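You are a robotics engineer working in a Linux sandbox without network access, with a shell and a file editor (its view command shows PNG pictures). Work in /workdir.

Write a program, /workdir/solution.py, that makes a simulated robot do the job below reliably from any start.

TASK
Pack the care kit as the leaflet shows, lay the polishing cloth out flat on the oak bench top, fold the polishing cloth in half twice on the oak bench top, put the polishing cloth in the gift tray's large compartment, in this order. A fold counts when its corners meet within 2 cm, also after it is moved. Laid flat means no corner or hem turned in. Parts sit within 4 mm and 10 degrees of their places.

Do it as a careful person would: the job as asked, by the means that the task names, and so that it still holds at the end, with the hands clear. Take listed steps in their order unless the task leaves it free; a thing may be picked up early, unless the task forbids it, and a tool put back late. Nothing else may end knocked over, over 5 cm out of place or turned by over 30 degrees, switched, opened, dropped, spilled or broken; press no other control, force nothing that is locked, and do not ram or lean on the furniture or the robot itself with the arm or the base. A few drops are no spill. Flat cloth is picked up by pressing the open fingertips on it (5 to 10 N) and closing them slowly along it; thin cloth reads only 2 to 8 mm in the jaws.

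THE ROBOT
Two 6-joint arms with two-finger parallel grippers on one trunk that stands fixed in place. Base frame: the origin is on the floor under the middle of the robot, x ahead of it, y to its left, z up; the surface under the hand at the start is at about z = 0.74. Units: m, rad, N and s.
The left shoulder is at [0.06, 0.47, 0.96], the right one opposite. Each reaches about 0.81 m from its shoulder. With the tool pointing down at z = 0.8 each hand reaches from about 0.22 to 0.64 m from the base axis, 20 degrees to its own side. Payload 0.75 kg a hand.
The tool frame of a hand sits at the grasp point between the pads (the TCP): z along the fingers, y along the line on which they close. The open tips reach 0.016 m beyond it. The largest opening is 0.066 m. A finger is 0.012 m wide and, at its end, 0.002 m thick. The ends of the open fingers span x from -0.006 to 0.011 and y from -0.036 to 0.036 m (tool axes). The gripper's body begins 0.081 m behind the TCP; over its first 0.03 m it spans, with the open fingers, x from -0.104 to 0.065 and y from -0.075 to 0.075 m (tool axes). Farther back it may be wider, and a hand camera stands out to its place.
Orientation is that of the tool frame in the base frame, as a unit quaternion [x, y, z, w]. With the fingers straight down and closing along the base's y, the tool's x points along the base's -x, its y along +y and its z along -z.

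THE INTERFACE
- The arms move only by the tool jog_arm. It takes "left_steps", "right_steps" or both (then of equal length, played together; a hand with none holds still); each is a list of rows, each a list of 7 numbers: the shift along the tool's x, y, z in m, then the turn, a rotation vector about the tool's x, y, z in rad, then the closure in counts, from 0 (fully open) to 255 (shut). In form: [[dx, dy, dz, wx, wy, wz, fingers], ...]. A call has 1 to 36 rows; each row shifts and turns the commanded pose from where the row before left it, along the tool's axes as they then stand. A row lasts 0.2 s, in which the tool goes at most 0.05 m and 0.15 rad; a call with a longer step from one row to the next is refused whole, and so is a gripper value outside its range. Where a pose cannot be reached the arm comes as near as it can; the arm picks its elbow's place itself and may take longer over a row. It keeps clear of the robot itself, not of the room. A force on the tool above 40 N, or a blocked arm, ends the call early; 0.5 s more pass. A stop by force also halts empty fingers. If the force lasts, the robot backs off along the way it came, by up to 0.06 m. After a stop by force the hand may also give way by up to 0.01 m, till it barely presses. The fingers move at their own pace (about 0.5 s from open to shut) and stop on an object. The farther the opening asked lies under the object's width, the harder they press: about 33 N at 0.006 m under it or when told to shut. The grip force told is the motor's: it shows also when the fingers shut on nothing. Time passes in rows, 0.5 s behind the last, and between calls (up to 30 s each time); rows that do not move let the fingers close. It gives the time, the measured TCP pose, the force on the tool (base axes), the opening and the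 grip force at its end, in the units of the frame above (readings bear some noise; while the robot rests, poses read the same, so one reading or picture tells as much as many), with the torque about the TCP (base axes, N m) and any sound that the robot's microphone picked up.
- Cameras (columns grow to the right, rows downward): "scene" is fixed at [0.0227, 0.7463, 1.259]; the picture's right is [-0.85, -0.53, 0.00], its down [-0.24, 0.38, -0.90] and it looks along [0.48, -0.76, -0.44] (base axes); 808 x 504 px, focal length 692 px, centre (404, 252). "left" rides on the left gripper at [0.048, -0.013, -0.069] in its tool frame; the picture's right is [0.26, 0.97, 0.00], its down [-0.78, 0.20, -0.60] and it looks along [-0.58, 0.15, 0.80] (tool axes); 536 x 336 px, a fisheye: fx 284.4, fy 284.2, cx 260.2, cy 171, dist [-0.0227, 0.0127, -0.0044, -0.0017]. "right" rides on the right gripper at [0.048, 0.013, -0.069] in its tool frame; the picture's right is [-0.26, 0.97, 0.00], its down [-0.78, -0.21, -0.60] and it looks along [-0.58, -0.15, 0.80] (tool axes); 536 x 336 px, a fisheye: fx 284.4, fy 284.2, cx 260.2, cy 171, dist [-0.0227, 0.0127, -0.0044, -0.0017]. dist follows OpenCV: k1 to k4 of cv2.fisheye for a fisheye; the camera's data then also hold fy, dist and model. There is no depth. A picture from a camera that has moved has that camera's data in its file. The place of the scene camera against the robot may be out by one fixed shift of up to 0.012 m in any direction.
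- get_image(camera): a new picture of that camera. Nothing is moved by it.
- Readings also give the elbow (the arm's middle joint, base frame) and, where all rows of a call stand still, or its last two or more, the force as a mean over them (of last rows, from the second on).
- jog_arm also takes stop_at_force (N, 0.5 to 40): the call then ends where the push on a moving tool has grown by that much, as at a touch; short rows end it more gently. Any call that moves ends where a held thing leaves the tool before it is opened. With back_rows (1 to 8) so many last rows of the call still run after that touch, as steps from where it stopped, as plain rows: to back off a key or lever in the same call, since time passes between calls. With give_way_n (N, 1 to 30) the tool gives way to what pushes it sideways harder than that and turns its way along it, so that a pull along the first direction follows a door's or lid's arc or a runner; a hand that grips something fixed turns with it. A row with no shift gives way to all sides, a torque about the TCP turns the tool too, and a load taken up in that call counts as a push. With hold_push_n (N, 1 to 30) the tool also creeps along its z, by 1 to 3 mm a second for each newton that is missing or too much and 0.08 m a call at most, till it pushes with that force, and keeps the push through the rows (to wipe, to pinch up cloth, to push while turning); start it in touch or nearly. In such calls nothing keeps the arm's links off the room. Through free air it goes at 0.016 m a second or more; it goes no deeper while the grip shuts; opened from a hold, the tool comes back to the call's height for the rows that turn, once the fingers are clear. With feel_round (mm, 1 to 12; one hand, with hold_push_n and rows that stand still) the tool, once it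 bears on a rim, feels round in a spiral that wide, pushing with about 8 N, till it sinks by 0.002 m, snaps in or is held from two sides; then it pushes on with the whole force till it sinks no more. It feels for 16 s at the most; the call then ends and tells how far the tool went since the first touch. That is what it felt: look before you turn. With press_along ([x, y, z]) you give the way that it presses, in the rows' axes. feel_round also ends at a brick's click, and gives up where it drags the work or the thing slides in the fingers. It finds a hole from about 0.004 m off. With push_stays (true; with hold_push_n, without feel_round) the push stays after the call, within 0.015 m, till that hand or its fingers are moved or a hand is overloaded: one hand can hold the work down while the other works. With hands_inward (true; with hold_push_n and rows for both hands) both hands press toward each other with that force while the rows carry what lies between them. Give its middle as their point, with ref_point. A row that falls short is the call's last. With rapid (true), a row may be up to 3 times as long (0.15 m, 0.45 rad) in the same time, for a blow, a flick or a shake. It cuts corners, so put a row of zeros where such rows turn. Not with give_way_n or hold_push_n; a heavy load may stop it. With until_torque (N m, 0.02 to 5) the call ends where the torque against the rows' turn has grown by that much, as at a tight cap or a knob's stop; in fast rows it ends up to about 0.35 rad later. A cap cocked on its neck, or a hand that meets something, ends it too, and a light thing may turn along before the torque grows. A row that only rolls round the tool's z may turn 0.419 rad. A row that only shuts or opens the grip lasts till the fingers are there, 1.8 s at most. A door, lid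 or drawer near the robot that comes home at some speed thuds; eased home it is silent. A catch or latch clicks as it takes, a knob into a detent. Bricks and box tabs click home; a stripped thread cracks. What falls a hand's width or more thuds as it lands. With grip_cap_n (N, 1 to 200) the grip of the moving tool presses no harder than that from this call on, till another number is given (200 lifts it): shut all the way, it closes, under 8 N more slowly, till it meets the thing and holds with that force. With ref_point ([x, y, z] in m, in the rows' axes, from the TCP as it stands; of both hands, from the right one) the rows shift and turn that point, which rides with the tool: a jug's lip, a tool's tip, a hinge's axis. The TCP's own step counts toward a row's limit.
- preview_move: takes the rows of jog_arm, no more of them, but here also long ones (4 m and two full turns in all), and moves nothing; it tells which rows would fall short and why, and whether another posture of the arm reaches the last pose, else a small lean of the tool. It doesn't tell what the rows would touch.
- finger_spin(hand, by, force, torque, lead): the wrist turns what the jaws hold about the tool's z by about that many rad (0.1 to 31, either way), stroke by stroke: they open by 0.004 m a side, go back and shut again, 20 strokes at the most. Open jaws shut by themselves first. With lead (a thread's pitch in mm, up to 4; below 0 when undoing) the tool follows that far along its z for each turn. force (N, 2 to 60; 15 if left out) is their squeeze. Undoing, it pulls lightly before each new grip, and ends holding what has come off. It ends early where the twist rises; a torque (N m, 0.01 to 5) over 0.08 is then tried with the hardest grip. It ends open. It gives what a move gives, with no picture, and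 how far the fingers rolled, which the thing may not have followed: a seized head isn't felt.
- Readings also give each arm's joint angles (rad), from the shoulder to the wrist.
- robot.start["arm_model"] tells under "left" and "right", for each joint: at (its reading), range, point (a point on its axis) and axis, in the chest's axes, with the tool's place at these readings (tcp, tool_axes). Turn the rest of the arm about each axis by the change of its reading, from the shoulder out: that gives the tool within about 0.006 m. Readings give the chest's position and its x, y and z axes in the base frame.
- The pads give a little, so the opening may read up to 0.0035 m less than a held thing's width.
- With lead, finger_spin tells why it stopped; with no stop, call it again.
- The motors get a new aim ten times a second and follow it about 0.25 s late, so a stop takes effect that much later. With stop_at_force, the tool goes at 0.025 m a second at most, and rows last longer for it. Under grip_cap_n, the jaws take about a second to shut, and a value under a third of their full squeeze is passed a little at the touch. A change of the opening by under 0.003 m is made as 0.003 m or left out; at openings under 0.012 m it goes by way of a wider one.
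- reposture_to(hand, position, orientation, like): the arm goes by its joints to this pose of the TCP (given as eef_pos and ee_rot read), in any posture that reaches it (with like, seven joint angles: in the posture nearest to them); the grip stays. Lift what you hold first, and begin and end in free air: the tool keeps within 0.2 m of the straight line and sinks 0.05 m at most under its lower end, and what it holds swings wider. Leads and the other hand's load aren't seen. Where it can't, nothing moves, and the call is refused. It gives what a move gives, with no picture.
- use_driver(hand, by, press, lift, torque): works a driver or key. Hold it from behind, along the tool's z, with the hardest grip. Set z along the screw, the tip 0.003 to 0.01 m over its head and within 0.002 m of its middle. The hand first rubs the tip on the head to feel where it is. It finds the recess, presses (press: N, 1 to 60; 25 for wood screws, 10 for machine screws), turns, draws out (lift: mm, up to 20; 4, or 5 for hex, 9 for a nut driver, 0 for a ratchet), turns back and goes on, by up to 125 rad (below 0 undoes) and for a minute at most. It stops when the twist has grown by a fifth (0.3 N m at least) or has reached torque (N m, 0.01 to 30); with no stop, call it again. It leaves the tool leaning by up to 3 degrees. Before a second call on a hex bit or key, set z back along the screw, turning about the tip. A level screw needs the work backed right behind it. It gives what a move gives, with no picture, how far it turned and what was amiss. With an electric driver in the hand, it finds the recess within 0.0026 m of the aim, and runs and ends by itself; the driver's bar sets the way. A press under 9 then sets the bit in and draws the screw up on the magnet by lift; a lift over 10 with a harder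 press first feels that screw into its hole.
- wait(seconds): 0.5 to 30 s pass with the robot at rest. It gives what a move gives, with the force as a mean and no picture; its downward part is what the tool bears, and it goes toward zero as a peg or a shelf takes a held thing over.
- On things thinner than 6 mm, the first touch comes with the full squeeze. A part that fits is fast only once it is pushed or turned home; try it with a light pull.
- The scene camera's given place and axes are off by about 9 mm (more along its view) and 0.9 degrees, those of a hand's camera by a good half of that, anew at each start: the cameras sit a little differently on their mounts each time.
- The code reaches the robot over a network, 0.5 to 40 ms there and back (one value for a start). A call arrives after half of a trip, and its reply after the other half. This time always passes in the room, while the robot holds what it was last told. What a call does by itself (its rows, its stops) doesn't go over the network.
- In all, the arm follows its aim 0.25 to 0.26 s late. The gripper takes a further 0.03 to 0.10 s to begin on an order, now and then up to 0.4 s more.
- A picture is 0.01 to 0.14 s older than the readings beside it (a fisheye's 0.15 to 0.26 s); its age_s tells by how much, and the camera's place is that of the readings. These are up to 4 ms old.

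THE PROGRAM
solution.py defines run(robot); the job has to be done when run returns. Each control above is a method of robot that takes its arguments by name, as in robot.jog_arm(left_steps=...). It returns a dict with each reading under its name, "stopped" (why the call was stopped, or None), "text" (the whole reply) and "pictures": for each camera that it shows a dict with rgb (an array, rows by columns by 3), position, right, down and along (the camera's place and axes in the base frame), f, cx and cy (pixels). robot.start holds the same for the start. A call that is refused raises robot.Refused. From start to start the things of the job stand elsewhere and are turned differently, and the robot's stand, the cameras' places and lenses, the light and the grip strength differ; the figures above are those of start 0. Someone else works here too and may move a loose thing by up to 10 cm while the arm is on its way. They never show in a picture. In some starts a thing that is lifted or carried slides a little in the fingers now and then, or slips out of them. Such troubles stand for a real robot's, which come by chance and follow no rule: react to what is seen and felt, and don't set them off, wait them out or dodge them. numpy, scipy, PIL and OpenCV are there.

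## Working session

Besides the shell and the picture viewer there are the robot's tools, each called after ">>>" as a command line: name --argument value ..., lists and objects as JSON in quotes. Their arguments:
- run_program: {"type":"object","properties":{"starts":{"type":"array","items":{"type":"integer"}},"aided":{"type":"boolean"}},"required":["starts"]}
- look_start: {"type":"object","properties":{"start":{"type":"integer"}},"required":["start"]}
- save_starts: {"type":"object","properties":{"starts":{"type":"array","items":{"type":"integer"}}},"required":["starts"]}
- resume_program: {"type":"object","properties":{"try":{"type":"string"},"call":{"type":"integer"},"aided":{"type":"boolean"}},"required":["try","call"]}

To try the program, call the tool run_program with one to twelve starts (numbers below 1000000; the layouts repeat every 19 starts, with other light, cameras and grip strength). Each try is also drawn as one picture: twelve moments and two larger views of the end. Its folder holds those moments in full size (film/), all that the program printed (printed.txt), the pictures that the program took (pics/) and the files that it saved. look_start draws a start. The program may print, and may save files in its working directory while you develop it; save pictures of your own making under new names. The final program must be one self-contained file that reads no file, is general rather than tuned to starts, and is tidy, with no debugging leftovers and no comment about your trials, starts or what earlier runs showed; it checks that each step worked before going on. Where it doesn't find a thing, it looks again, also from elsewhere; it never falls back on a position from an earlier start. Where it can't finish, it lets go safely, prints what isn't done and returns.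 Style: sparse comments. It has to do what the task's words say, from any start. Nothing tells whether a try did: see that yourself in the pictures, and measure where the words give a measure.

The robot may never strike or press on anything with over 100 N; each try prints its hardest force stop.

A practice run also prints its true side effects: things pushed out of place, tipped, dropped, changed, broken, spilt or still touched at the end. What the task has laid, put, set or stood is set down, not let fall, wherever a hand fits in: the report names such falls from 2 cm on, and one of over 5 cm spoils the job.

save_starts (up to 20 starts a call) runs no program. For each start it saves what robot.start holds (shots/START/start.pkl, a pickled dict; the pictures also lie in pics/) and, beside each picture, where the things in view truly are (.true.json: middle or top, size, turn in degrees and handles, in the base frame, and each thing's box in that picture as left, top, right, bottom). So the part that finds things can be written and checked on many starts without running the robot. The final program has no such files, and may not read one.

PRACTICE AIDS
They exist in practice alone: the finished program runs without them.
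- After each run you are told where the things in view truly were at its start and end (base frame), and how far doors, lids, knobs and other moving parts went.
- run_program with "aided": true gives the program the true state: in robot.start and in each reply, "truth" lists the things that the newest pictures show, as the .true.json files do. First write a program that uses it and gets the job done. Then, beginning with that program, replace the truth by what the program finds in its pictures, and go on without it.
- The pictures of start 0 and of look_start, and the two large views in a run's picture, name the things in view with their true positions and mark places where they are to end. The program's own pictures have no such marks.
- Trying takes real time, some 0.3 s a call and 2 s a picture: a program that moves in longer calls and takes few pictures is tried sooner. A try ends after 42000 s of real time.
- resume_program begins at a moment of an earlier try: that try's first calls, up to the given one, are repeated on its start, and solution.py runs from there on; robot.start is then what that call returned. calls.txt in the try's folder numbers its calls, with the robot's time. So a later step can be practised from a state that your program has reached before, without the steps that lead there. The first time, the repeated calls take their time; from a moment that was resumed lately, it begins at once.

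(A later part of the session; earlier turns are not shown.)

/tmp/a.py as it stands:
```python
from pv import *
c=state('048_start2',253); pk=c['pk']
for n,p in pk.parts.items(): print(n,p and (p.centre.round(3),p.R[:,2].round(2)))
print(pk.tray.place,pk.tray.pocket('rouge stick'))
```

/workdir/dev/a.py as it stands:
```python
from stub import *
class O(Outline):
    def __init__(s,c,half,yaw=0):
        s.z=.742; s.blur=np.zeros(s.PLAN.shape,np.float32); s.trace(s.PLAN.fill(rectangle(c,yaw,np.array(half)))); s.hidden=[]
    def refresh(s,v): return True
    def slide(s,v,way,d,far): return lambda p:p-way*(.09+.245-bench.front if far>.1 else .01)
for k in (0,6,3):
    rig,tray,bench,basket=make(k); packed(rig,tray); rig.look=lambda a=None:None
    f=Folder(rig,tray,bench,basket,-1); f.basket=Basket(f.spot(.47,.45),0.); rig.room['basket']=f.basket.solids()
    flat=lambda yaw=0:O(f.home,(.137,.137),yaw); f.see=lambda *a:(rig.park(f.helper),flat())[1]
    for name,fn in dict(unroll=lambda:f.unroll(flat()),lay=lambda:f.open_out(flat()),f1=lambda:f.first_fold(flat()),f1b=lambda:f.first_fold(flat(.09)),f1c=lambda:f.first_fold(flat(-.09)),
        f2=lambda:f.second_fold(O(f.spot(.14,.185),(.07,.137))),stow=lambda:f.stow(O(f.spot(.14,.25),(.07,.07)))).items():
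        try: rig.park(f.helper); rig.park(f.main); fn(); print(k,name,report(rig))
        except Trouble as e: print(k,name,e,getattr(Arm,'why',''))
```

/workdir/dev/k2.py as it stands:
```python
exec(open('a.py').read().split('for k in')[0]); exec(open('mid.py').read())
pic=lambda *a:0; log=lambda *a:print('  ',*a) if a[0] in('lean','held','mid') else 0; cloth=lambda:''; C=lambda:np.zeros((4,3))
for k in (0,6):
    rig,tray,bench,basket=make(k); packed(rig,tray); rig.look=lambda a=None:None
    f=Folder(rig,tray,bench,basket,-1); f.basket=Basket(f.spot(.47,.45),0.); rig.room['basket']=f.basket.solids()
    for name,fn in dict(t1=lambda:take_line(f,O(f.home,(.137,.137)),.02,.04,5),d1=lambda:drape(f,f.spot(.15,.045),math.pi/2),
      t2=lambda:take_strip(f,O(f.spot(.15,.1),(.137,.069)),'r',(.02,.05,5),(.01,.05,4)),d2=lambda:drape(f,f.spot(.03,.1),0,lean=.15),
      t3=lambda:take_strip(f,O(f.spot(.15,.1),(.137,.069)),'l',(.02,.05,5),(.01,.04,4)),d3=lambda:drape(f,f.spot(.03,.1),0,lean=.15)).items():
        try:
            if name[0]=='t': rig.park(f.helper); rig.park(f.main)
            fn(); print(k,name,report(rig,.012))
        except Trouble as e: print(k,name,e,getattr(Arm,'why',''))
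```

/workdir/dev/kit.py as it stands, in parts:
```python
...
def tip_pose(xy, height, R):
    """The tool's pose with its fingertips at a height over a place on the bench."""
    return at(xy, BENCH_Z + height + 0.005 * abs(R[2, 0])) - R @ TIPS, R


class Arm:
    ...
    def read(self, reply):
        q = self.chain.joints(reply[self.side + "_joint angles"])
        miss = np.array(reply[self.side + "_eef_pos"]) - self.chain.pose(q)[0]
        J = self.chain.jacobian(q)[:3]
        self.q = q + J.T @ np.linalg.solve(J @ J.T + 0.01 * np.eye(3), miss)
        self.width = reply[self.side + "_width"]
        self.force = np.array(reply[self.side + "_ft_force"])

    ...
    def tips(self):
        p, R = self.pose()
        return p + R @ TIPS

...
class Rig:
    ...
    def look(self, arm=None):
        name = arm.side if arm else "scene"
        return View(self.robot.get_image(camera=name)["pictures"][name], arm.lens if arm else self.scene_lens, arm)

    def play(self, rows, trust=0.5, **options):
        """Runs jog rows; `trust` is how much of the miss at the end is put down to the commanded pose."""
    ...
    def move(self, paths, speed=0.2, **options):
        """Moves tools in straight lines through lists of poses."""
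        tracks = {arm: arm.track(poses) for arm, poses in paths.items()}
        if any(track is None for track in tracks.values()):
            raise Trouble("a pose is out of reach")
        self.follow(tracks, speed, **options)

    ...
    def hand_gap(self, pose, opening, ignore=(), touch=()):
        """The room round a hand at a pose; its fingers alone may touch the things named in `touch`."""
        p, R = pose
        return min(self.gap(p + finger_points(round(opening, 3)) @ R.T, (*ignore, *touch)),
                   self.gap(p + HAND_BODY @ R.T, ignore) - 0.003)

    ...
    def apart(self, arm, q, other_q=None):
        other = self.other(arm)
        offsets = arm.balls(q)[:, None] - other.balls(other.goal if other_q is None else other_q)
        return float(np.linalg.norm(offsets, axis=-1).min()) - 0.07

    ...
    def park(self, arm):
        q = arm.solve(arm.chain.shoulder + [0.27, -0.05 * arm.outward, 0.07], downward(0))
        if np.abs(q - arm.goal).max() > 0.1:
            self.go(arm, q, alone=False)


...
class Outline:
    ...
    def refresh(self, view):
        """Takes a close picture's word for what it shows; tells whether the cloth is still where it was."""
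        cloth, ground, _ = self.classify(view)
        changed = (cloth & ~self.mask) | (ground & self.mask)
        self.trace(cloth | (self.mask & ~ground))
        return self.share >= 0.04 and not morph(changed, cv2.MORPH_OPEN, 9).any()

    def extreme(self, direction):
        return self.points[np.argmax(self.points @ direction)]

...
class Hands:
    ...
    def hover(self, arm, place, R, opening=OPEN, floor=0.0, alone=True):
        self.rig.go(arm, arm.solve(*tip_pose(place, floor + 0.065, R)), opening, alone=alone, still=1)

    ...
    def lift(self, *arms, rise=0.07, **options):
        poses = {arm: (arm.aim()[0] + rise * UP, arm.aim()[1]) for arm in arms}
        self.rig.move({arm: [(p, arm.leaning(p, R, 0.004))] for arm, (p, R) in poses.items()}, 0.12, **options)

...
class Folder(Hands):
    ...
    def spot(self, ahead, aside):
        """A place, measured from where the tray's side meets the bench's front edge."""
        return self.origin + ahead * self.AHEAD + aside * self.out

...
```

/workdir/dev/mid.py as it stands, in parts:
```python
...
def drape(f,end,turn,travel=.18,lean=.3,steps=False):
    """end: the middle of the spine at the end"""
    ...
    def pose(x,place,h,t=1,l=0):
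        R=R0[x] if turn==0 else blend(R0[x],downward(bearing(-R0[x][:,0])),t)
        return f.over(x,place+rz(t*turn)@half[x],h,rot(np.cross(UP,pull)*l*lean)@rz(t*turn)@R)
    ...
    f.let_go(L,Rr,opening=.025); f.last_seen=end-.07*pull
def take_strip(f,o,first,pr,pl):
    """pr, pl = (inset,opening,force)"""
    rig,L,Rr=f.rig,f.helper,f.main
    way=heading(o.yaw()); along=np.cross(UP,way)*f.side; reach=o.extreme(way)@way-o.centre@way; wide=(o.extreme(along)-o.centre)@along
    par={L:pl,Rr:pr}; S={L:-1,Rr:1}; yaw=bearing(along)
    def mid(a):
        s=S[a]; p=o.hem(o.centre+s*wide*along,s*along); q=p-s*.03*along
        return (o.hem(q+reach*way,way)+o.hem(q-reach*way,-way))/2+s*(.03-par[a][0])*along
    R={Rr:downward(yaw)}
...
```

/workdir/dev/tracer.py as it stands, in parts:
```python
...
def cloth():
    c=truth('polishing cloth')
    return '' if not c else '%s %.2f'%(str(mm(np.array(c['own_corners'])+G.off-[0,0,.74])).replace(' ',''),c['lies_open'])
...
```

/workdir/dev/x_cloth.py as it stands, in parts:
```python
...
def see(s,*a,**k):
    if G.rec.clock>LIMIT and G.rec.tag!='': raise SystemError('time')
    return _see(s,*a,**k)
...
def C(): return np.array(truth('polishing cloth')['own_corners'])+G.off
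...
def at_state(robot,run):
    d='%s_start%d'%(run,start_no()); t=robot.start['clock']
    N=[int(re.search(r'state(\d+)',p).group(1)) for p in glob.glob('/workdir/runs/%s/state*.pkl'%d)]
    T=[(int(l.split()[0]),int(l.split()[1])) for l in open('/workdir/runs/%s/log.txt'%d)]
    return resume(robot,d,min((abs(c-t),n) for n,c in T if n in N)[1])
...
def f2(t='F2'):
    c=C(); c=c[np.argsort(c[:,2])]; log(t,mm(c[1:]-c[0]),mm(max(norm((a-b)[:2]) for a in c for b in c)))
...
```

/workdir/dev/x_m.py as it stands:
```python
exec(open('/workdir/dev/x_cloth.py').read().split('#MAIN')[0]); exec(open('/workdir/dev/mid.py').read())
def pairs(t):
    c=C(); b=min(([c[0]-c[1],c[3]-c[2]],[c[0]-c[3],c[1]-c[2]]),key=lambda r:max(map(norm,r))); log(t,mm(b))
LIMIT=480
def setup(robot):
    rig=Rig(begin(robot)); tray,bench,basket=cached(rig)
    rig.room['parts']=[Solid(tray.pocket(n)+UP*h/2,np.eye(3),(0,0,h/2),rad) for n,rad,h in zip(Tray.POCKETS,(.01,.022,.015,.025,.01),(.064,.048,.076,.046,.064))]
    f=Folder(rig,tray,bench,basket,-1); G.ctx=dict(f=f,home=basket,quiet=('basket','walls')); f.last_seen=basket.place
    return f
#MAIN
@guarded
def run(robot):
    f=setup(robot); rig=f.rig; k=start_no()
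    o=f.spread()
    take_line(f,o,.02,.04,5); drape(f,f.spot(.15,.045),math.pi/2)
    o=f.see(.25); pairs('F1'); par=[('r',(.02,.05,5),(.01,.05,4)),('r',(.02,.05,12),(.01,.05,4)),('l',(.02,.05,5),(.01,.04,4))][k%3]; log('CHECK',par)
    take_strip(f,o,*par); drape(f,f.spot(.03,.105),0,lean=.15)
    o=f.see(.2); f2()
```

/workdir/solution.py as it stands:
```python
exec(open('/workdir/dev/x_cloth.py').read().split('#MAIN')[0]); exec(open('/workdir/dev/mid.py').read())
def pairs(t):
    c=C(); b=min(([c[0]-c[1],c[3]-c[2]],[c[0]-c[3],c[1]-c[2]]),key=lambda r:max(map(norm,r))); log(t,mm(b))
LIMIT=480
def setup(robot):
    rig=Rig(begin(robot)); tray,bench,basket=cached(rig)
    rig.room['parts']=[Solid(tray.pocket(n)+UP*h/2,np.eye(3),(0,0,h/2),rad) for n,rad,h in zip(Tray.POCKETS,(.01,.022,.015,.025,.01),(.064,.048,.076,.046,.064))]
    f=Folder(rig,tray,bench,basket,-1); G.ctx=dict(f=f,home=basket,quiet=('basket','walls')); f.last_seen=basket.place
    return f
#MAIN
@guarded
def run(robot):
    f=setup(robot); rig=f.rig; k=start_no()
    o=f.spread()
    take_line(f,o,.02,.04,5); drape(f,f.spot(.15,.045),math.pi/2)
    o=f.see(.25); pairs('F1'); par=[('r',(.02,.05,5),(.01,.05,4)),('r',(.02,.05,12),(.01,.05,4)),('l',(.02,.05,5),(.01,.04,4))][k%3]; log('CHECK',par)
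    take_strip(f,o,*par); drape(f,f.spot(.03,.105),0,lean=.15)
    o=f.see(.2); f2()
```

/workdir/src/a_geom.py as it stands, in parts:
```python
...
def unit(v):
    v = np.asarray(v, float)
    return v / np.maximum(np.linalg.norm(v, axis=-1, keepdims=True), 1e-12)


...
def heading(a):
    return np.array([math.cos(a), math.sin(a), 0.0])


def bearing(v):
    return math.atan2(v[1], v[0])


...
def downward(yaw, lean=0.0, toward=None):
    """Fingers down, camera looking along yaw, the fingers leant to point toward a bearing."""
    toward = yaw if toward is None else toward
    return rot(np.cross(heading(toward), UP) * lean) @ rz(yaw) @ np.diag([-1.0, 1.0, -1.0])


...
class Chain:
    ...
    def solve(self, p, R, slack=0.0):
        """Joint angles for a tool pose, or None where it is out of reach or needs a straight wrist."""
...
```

```bash
cd /workdir/dev; python3 - <<'E'
s=open('mid.py').read()
s=s[:s.index('def take_strip')]+'''
def press2(f,steps,force):
    rows={a:[a.row(a.solve(*pose),w) for pose,w in s] for a,s in steps.items()}
    try:
        f.rig.play(rows,trust=0,hold_push_n=force,press_along=unit(sum(-a.aim()[1][2] for a in rows)).tolist())
        for a in rows:
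            a.goal=a.q.copy(); p,R=a.chain.pose(a.q+a.lead); a.command=p-.003*UP,R
    except Stopped as e: log('stopped',str(e)[:200])
def order(c0): return np.lexsort((c0[:,2],c0[:,0]>c0[:,0].mean()))
def gather(f,o,insets,opening,force,drift=1,roll=0.,shift=0.):
    rig,L,Rr=f.rig,f.helper,f.main
    way=heading(o.yaw()); along=np.cross(UP,way)*f.side; reach=o.extreme(way)@way-o.centre@way; wide=(o.extreme(along)-o.centre)@along
    S={L:-1,Rr:1}; inset=dict(zip((L,Rr),insets))
    def mid(a):
        s=S[a]; q=o.hem(o.centre+s*wide*along,s*along)-s*.025*along
        return (o.hem(q+reach*way,way)+o.hem(q-reach*way,-way))/2+s*(.025-inset[a])*along+shift*way
    def facing(a,lean): return rot(np.cross(way,UP)*roll)@downward(bearing(S[a]*along),-lean)
    def Q(a,lean): return [a.solve(*tip_pose(mid(a)+d*way,h,facing(a,lean)),.004) for h,d in ((0,0),(.065,0),(0,drift*opening/2))]
    def ok(l,r):
        A,B=Q(L,l),Q(Rr,r)
        return all(q is not None for q in A+B) and all(rig.apart(L,p,q)>.016 for p,q in zip(A,B)) and rig.hand_gap(tip_pose(mid(L),0,facing(L,l)),opening,touch=('bench',))>.002
    l,r=next(p for p in sorted(itertools.product(np.arange(0,.9,.05),repeat=2),key=lambda p:p[0]**2+p[1]**2) if ok(*p))
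    R={L:facing(L,l),Rr:facing(Rr,r)}
    rig.park(Rr)
    for a in R: f.hover(a,mid(a),R[a],.05,alone=False)
    for a in R: o.refresh(rig.look(a))
    P={a:mid(a) for a in R}; log('mid',mm(list(P.values())),'lean %.2f %.2f'%(l,r),cloth()); c0=C()
    rig.move({a:[tip_pose(P[a],h,R[a]) for h in (.05,.016)] for a in R},.08,opening=opening,trust=1)
    rig.move({a:[tip_pose(P[a],.003,R[a])] for a in R},.04,trust=0)
    widths=[opening]*3+list(np.linspace(opening,0,2+round(opening/.0055)))+[0]*4
    press2(f,{a:[(tip_pose(P[a]+drift*way*(opening-w)/2,.003,R[a]),w) for w in widths] for a in R},force)
    for a in R: rig.look(a)
    log('shut',*['%.1f %s'%(a.width*1000,mm(a.tips()-P[a]-[0,0,.74])) for a in R],mm((C()-c0)[order(c0)][:,0]))
    f.lift(L,Rr,rise=.02); f.lift(L,Rr,rise=.06,still=2)
    for a in R: rig.look(a)
    log('held',L.width,Rr.width,mm((C()-Rr.tips())[order(c0)][:,0]))
    return way,R,opening,force,drift
def ungather(f,way,R,opening,force,drift):
    P={a:at(a.tips(),0) for a in R}
    f.rig.move({a:[tip_pose(P[a],h,R[a]) for h in (.016,.005)] for a in R},.06,trust=1)
    press2(f,{a:[(tip_pose(P[a]-drift*way*w/2,.003,R[a]),w) for w in [0,0]+list(np.linspace(0,opening,10))] for a in R},force)
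    f.lift(*R)
'''
open('mid.py','w').write(s)
E
cat > x_r.py <<'E'
exec(open('/workdir/dev/x_m.py').read().split('\n#MAIN')[0]); LIMIT=2000
def variant():
    n=int(open('/workdir/tmp/n').read()); open('/workdir/tmp/n','w').write(str(n+1)); return eval(open('/workdir/tmp/v').read())[n]
#MAIN
@guarded
def run(robot):
    f=at_state(robot,'085')['f']; par=variant()
    o=f.see(.25); log('CHECK',par)
    gather(f,o,*par); drape(f,f.spot(.03,.105),0,lean=.15)
    o=f.see(.2); f2()
E
cp x_r.py ../solution.py; echo 0 > ../tmp/n; echo "[((.012,.018),.055,6,1,0),((.012,.018),.055,6,0,0),((.012,.018),.055,6,1,.03)]" > ../tmp/v
python3 - <<'E'
s=open('k2.py').read()
import re
s=s[:s.index("dict(t1")]+"dict(t1=lambda:gather(f,O(f.spot(.145,.16),(.137,.137)),(.02,.02),.04,5,0),d1=lambda:drape(f,f.spot(.15,.045),math.pi/2),t2=lambda:gather(f,O(f.spot(.15,.1),(.137,.069)),(.012,.018),.055,6),d2=lambda:drape(f,f.spot(.03,.1),0,lean=.15))"+s[s.index(".items():"):]
open('k2.py','w').write(s)
E
python3 k2.py; grep -B1 " F1 " ../runs/085_start12/log.txt | cut -c1-50
```

```text
   mid [[405, -66, 0], [405, -300, 0]] lean 0.25 0.00 
   held 0.003 0.003 [-405, -405, -405, -405]
0 t1 {}
0 d1 a pose is out of reach ('left', 2, [319, -125, 915], 'from', array([-1.05,  0.56,  1.47, -0.15,  0.32, -2.98]), 'to', array([-1.1607,  0.8556,  0.7734, -0.0123,  1.0953,  2.7028]))
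   mid [[411, -66, 0], [411, -174, 0]] lean 0.40 0.20 
   held 0.003 0.003 [-439, -439, -439, -439]
0 t2 {}
0 d2 {}
   mid [[393, -68, 0], [393, -302, 0]] lean 0.25 0.00 
   held 0.003 0.003 [-393, -393, -393, -393]
6 t1 {}
6 d1 a pose is out of reach ('left', 2, [307, -127, 915], 'from', array([-1.08,  0.54,  1.56, -0.17,  0.14, -2.95]), 'to', array([-1.1872,  0.8391,  0.8051,  0.0304,  1.0425,  2.6793]))
   mid [[399, -68, 0], [399, -176, 0]] lean 0.35 0.25 
   held 0.003 0.003 [-427, -427, -427, -427]
6 t2 {'parts': 3}
6 d2 {}
 161  332  see@154  share 0.50 c[415, -126] short 
 161  332  F1 [[2, -2, -4], [1, 1, -9]]
```

```bash
cd /workdir; ls; cat dev/mid.py; cat dev/x_r.py; cat tmp/n; echo; cat tmp/v; wc -l src/*.py
```

```text
__pycache__
build.py
crop.py
dev
last.sh
mont.py
pics
runs
shots
solution.py
src
start0
tmp
def take_line(f,o,inset,opening,force,order=1):
    rig,L,Rr=f.rig,f.helper,f.main
    way=heading(o.yaw()); along=np.cross(UP,way)*f.side; reach=o.extreme(way)@way-o.centre@way
    def mid(s):
        wide=(o.extreme(along)-o.centre)@along
        p=o.hem(o.centre+s*wide*along,s*along)-s*inset*along
        return (o.hem(p+reach*way,way)+o.hem(p-reach*way,-way))/2
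    _,RL=f.stance(L,[mid(-1)],[bearing(along)],opening)
    RL=max([RL,downward(bearing(along),.35)],key=lambda R:R[2,2])
    def ok(R):
        Q=[(L.solve(*tip_pose(mid(-1),h,RL)),Rr.solve(*tip_pose(mid(1),h,R))) for h in (0,.065)]
        return all(q is not None and rig.apart(L,p,q)>.018 for p in [Q[0][0],Q[1][0]] for q in [Q[0][1],Q[1][1]])
    RR=next(R for lean in np.arange(0,.9,.05) for R in [downward(bearing(along),-lean)] if ok(R))
    R={L:RL,Rr:RR}; S={L:-1,Rr:1}
    rig.park(Rr)
    for a in R: f.hover(a,mid(S[a]),R[a],.05,alone=False)
    before=[mid(-1),mid(1)]
    for a in R: o.refresh(rig.look(a))
    P={a:mid(S[a]) for a in R}; log('mid',mm(before),mm(list(P.values())),RL[:,2].round(2),RR[:,2].round(2),cloth())
    rig.move({a:[tip_pose(P[a],h,R[a]) for h in (.05,.016)] for a in R},.08,opening=opening,trust=1)
    rig.move({a:[tip_pose(P[a],.003,R[a])] for a in R},.04,trust=0)
    def still(a): f.press(a,[(a.aim(),opening)]*4,force)
    def shut(a):
        widths=[opening]*2+list(np.linspace(opening,0,2+round(opening/.0055)))+[0,0]
        f.press(a,[(a.aim(),w) for w in widths],force); a.opening=0.
    log('down',*[mm(a.tips()-P[a]-[0,0,.74]) for a in R]); still(list(R)[::order][1])
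    for a in list(R)[::order]:
        shut(a); rig.look(a); log('shut',a.side,'%.1f'%(a.width*1000),mm(a.tips()-P[a]-[0,0,.74]),cloth())
    f.lift(L,Rr,rise=.02,still=2); log('held',L.width,Rr.width)
    return way,along
def drape(f,end,turn,travel=.18,lean=.3,steps=False):
    """end: the middle of the spine at the end"""
    rig,L,Rr=f.rig,f.helper,f.main
    a,b=at(L.tips(),0),at(Rr.tips(),0); c=(a+b)/2; half={L:a-c,Rr:b-c}; R0={x:x.aim()[1] for x in half}
    pull=-rz(turn)@f.AHEAD*(1 if turn==0 else -1) if 0 else (-f.AHEAD if turn==0 else -f.out)
    start=end-travel*pull
    def pose(x,place,h,t=1,l=0):
        R=R0[x] if turn==0 else blend(R0[x],downward(bearing(-R0[x][:,0])),t)
        return f.over(x,place+rz(t*turn)@half[x],h,rot(np.cross(UP,pull)*l*lean)@rz(t*turn)@R)
    def go(marks,**k):
        rig.move({x:[pose(x,*m) for m in marks] for x in half},.1,**k)
        pic('right')
    go([(c,.09,0)],still=2)
    go([(c,.15,0)]+[(c+t*(start-c),.16,t) for t in (.25,.5,.75,1)],still=5)
    path=[(start+s*travel*pull,h,1,l) for s,h,l in ((0,.135,0),(.17,.112,0),(.42,.072,.2),(.67,.04,.6),(.88,.022,1),(1,.014,1))]
    go(path)
    f.let_go(L,Rr,opening=.025); f.last_seen=end-.07*pull

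def press2(f,steps,force):
    rows={a:[a.row(a.solve(*pose),w) for pose,w in s] for a,s in steps.items()}
    try:
        f.rig.play(rows,trust=0,hold_push_n=force,press_along=unit(sum(-a.aim()[1][2] for a in rows)).tolist())
        for a in rows:
            a.goal=a.q.copy(); p,R=a.chain.pose(a.q+a.lead); a.command=p-.003*UP,R
    except Stopped as e: log('stopped',str(e)[:200])
def order(c0): return np.lexsort((c0[:,2],c0[:,0]>c0[:,0].mean()))
def gather(f,o,insets,opening,force,drift=1,roll=0.,shift=0.):
    rig,L,Rr=f.rig,f.helper,f.main
    way=heading(o.yaw()); along=np.cross(UP,way)*f.side; reach=o.extreme(way)@way-o.centre@way; wide=(o.extreme(along)-o.centre)@along
    S={L:-1,Rr:1}; inset=dict(zip((L,Rr),insets))
    def mid(a):
        s=S[a]; q=o.hem(o.centre+s*wide*along,s*along)-s*.025*along
        return (o.hem(q+reach*way,way)+o.hem(q-reach*way,-way))/2+s*(.025-inset[a])*along+shift*way
    def facing(a,lean): return rot(np.cross(way,UP)*roll)@downward(bearing(S[a]*along),-lean)
    def Q(a,lean): return [a.solve(*tip_pose(mid(a)+d*way,h,facing(a,lean)),.004) for h,d in ((0,0),(.065,0),(0,drift*opening/2))]
    def ok(l,r):
        A,B=Q(L,l),Q(Rr,r)
        return all(q is not None for q in A+B) and all(rig.apart(L,p,q)>.016 for p,q in zip(A,B)) and rig.hand_gap(tip_pose(mid(L),0,facing(L,l)),opening,touch=('bench',))>.002
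    l,r=next(p for p in sorted(itertools.product(np.arange(0,.9,.05),repeat=2),key=lambda p:p[0]**2+p[1]**2) if ok(*p))
    R={L:facing(L,l),Rr:facing(Rr,r)}
    rig.park(Rr)
    for a in R: f.hover(a,mid(a),R[a],.05,alone=False)
    for a in R: o.refresh(rig.look(a))
    P={a:mid(a) for a in R}; log('mid',mm(list(P.values())),'lean %.2f %.2f'%(l,r),cloth()); c0=C()
    rig.move({a:[tip_pose(P[a],h,R[a]) for h in (.05,.016)] for a in R},.08,opening=opening,trust=1)
    rig.move({a:[tip_pose(P[a],.003,R[a])] for a in R},.04,trust=0)
    widths=[opening]*3+list(np.linspace(opening,0,2+round(opening/.0055)))+[0]*4
    press2(f,{a:[(tip_pose(P[a]+drift*way*(opening-w)/2,.003,R[a]),w) for w in widths] for a in R},force)
    for a in R: rig.look(a)
    log('shut',*['%.1f %s'%(a.width*1000,mm(a.tips()-P[a]-[0,0,.74])) for a in R],mm((C()-c0)[order(c0)][:,0]))
    f.lift(L,Rr,rise=.02); f.lift(L,Rr,rise=.06,still=2)
    for a in R: rig.look(a)
    log('held',L.width,Rr.width,mm((C()-Rr.tips())[order(c0)][:,0]))
    return way,R,opening,force,drift
def ungather(f,way,R,opening,force,drift):
    P={a:at(a.tips(),0) for a in R}
    f.rig.move({a:[tip_pose(P[a],h,R[a]) for h in (.016,.005)] for a in R},.06,trust=1)
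    press2(f,{a:[(tip_pose(P[a]-drift*way*w/2,.003,R[a]),w) for w in [0,0]+list(np.linspace(0,opening,10))] for a in R},force)
    f.lift(*R)
exec(open('/workdir/dev/x_m.py').read().split('\n#MAIN')[0]); LIMIT=2000
def variant():
    n=int(open('/workdir/tmp/n').read()); open('/workdir/tmp/n','w').write(str(n+1)); return eval(open('/workdir/tmp/v').read())[n]
#MAIN
@guarded
def run(robot):
    f=at_state(robot,'085')['f']; par=variant()
    o=f.see(.25); log('CHECK',par)
    gather(f,o,*par); drape(f,f.spot(.03,.105),0,lean=.15)
    o=f.see(.2); f2()
0

[((.012,.018),.055,6,1,0),((.012,.018),.055,6,0,0),((.012,.018),.055,6,1,.03)]
   157 src/a_geom.py
   198 src/b_view.py
   162 src/c_arm.py
   156 src/d_rig.py
   197 src/e_tray.py
    79 src/f_survey.py
    94 src/g_bench.py
   178 src/h_parts.py
   318 src/i_packer.py
   136 src/k_outline.py
   492 src/l_folder.py
  2167 total
```

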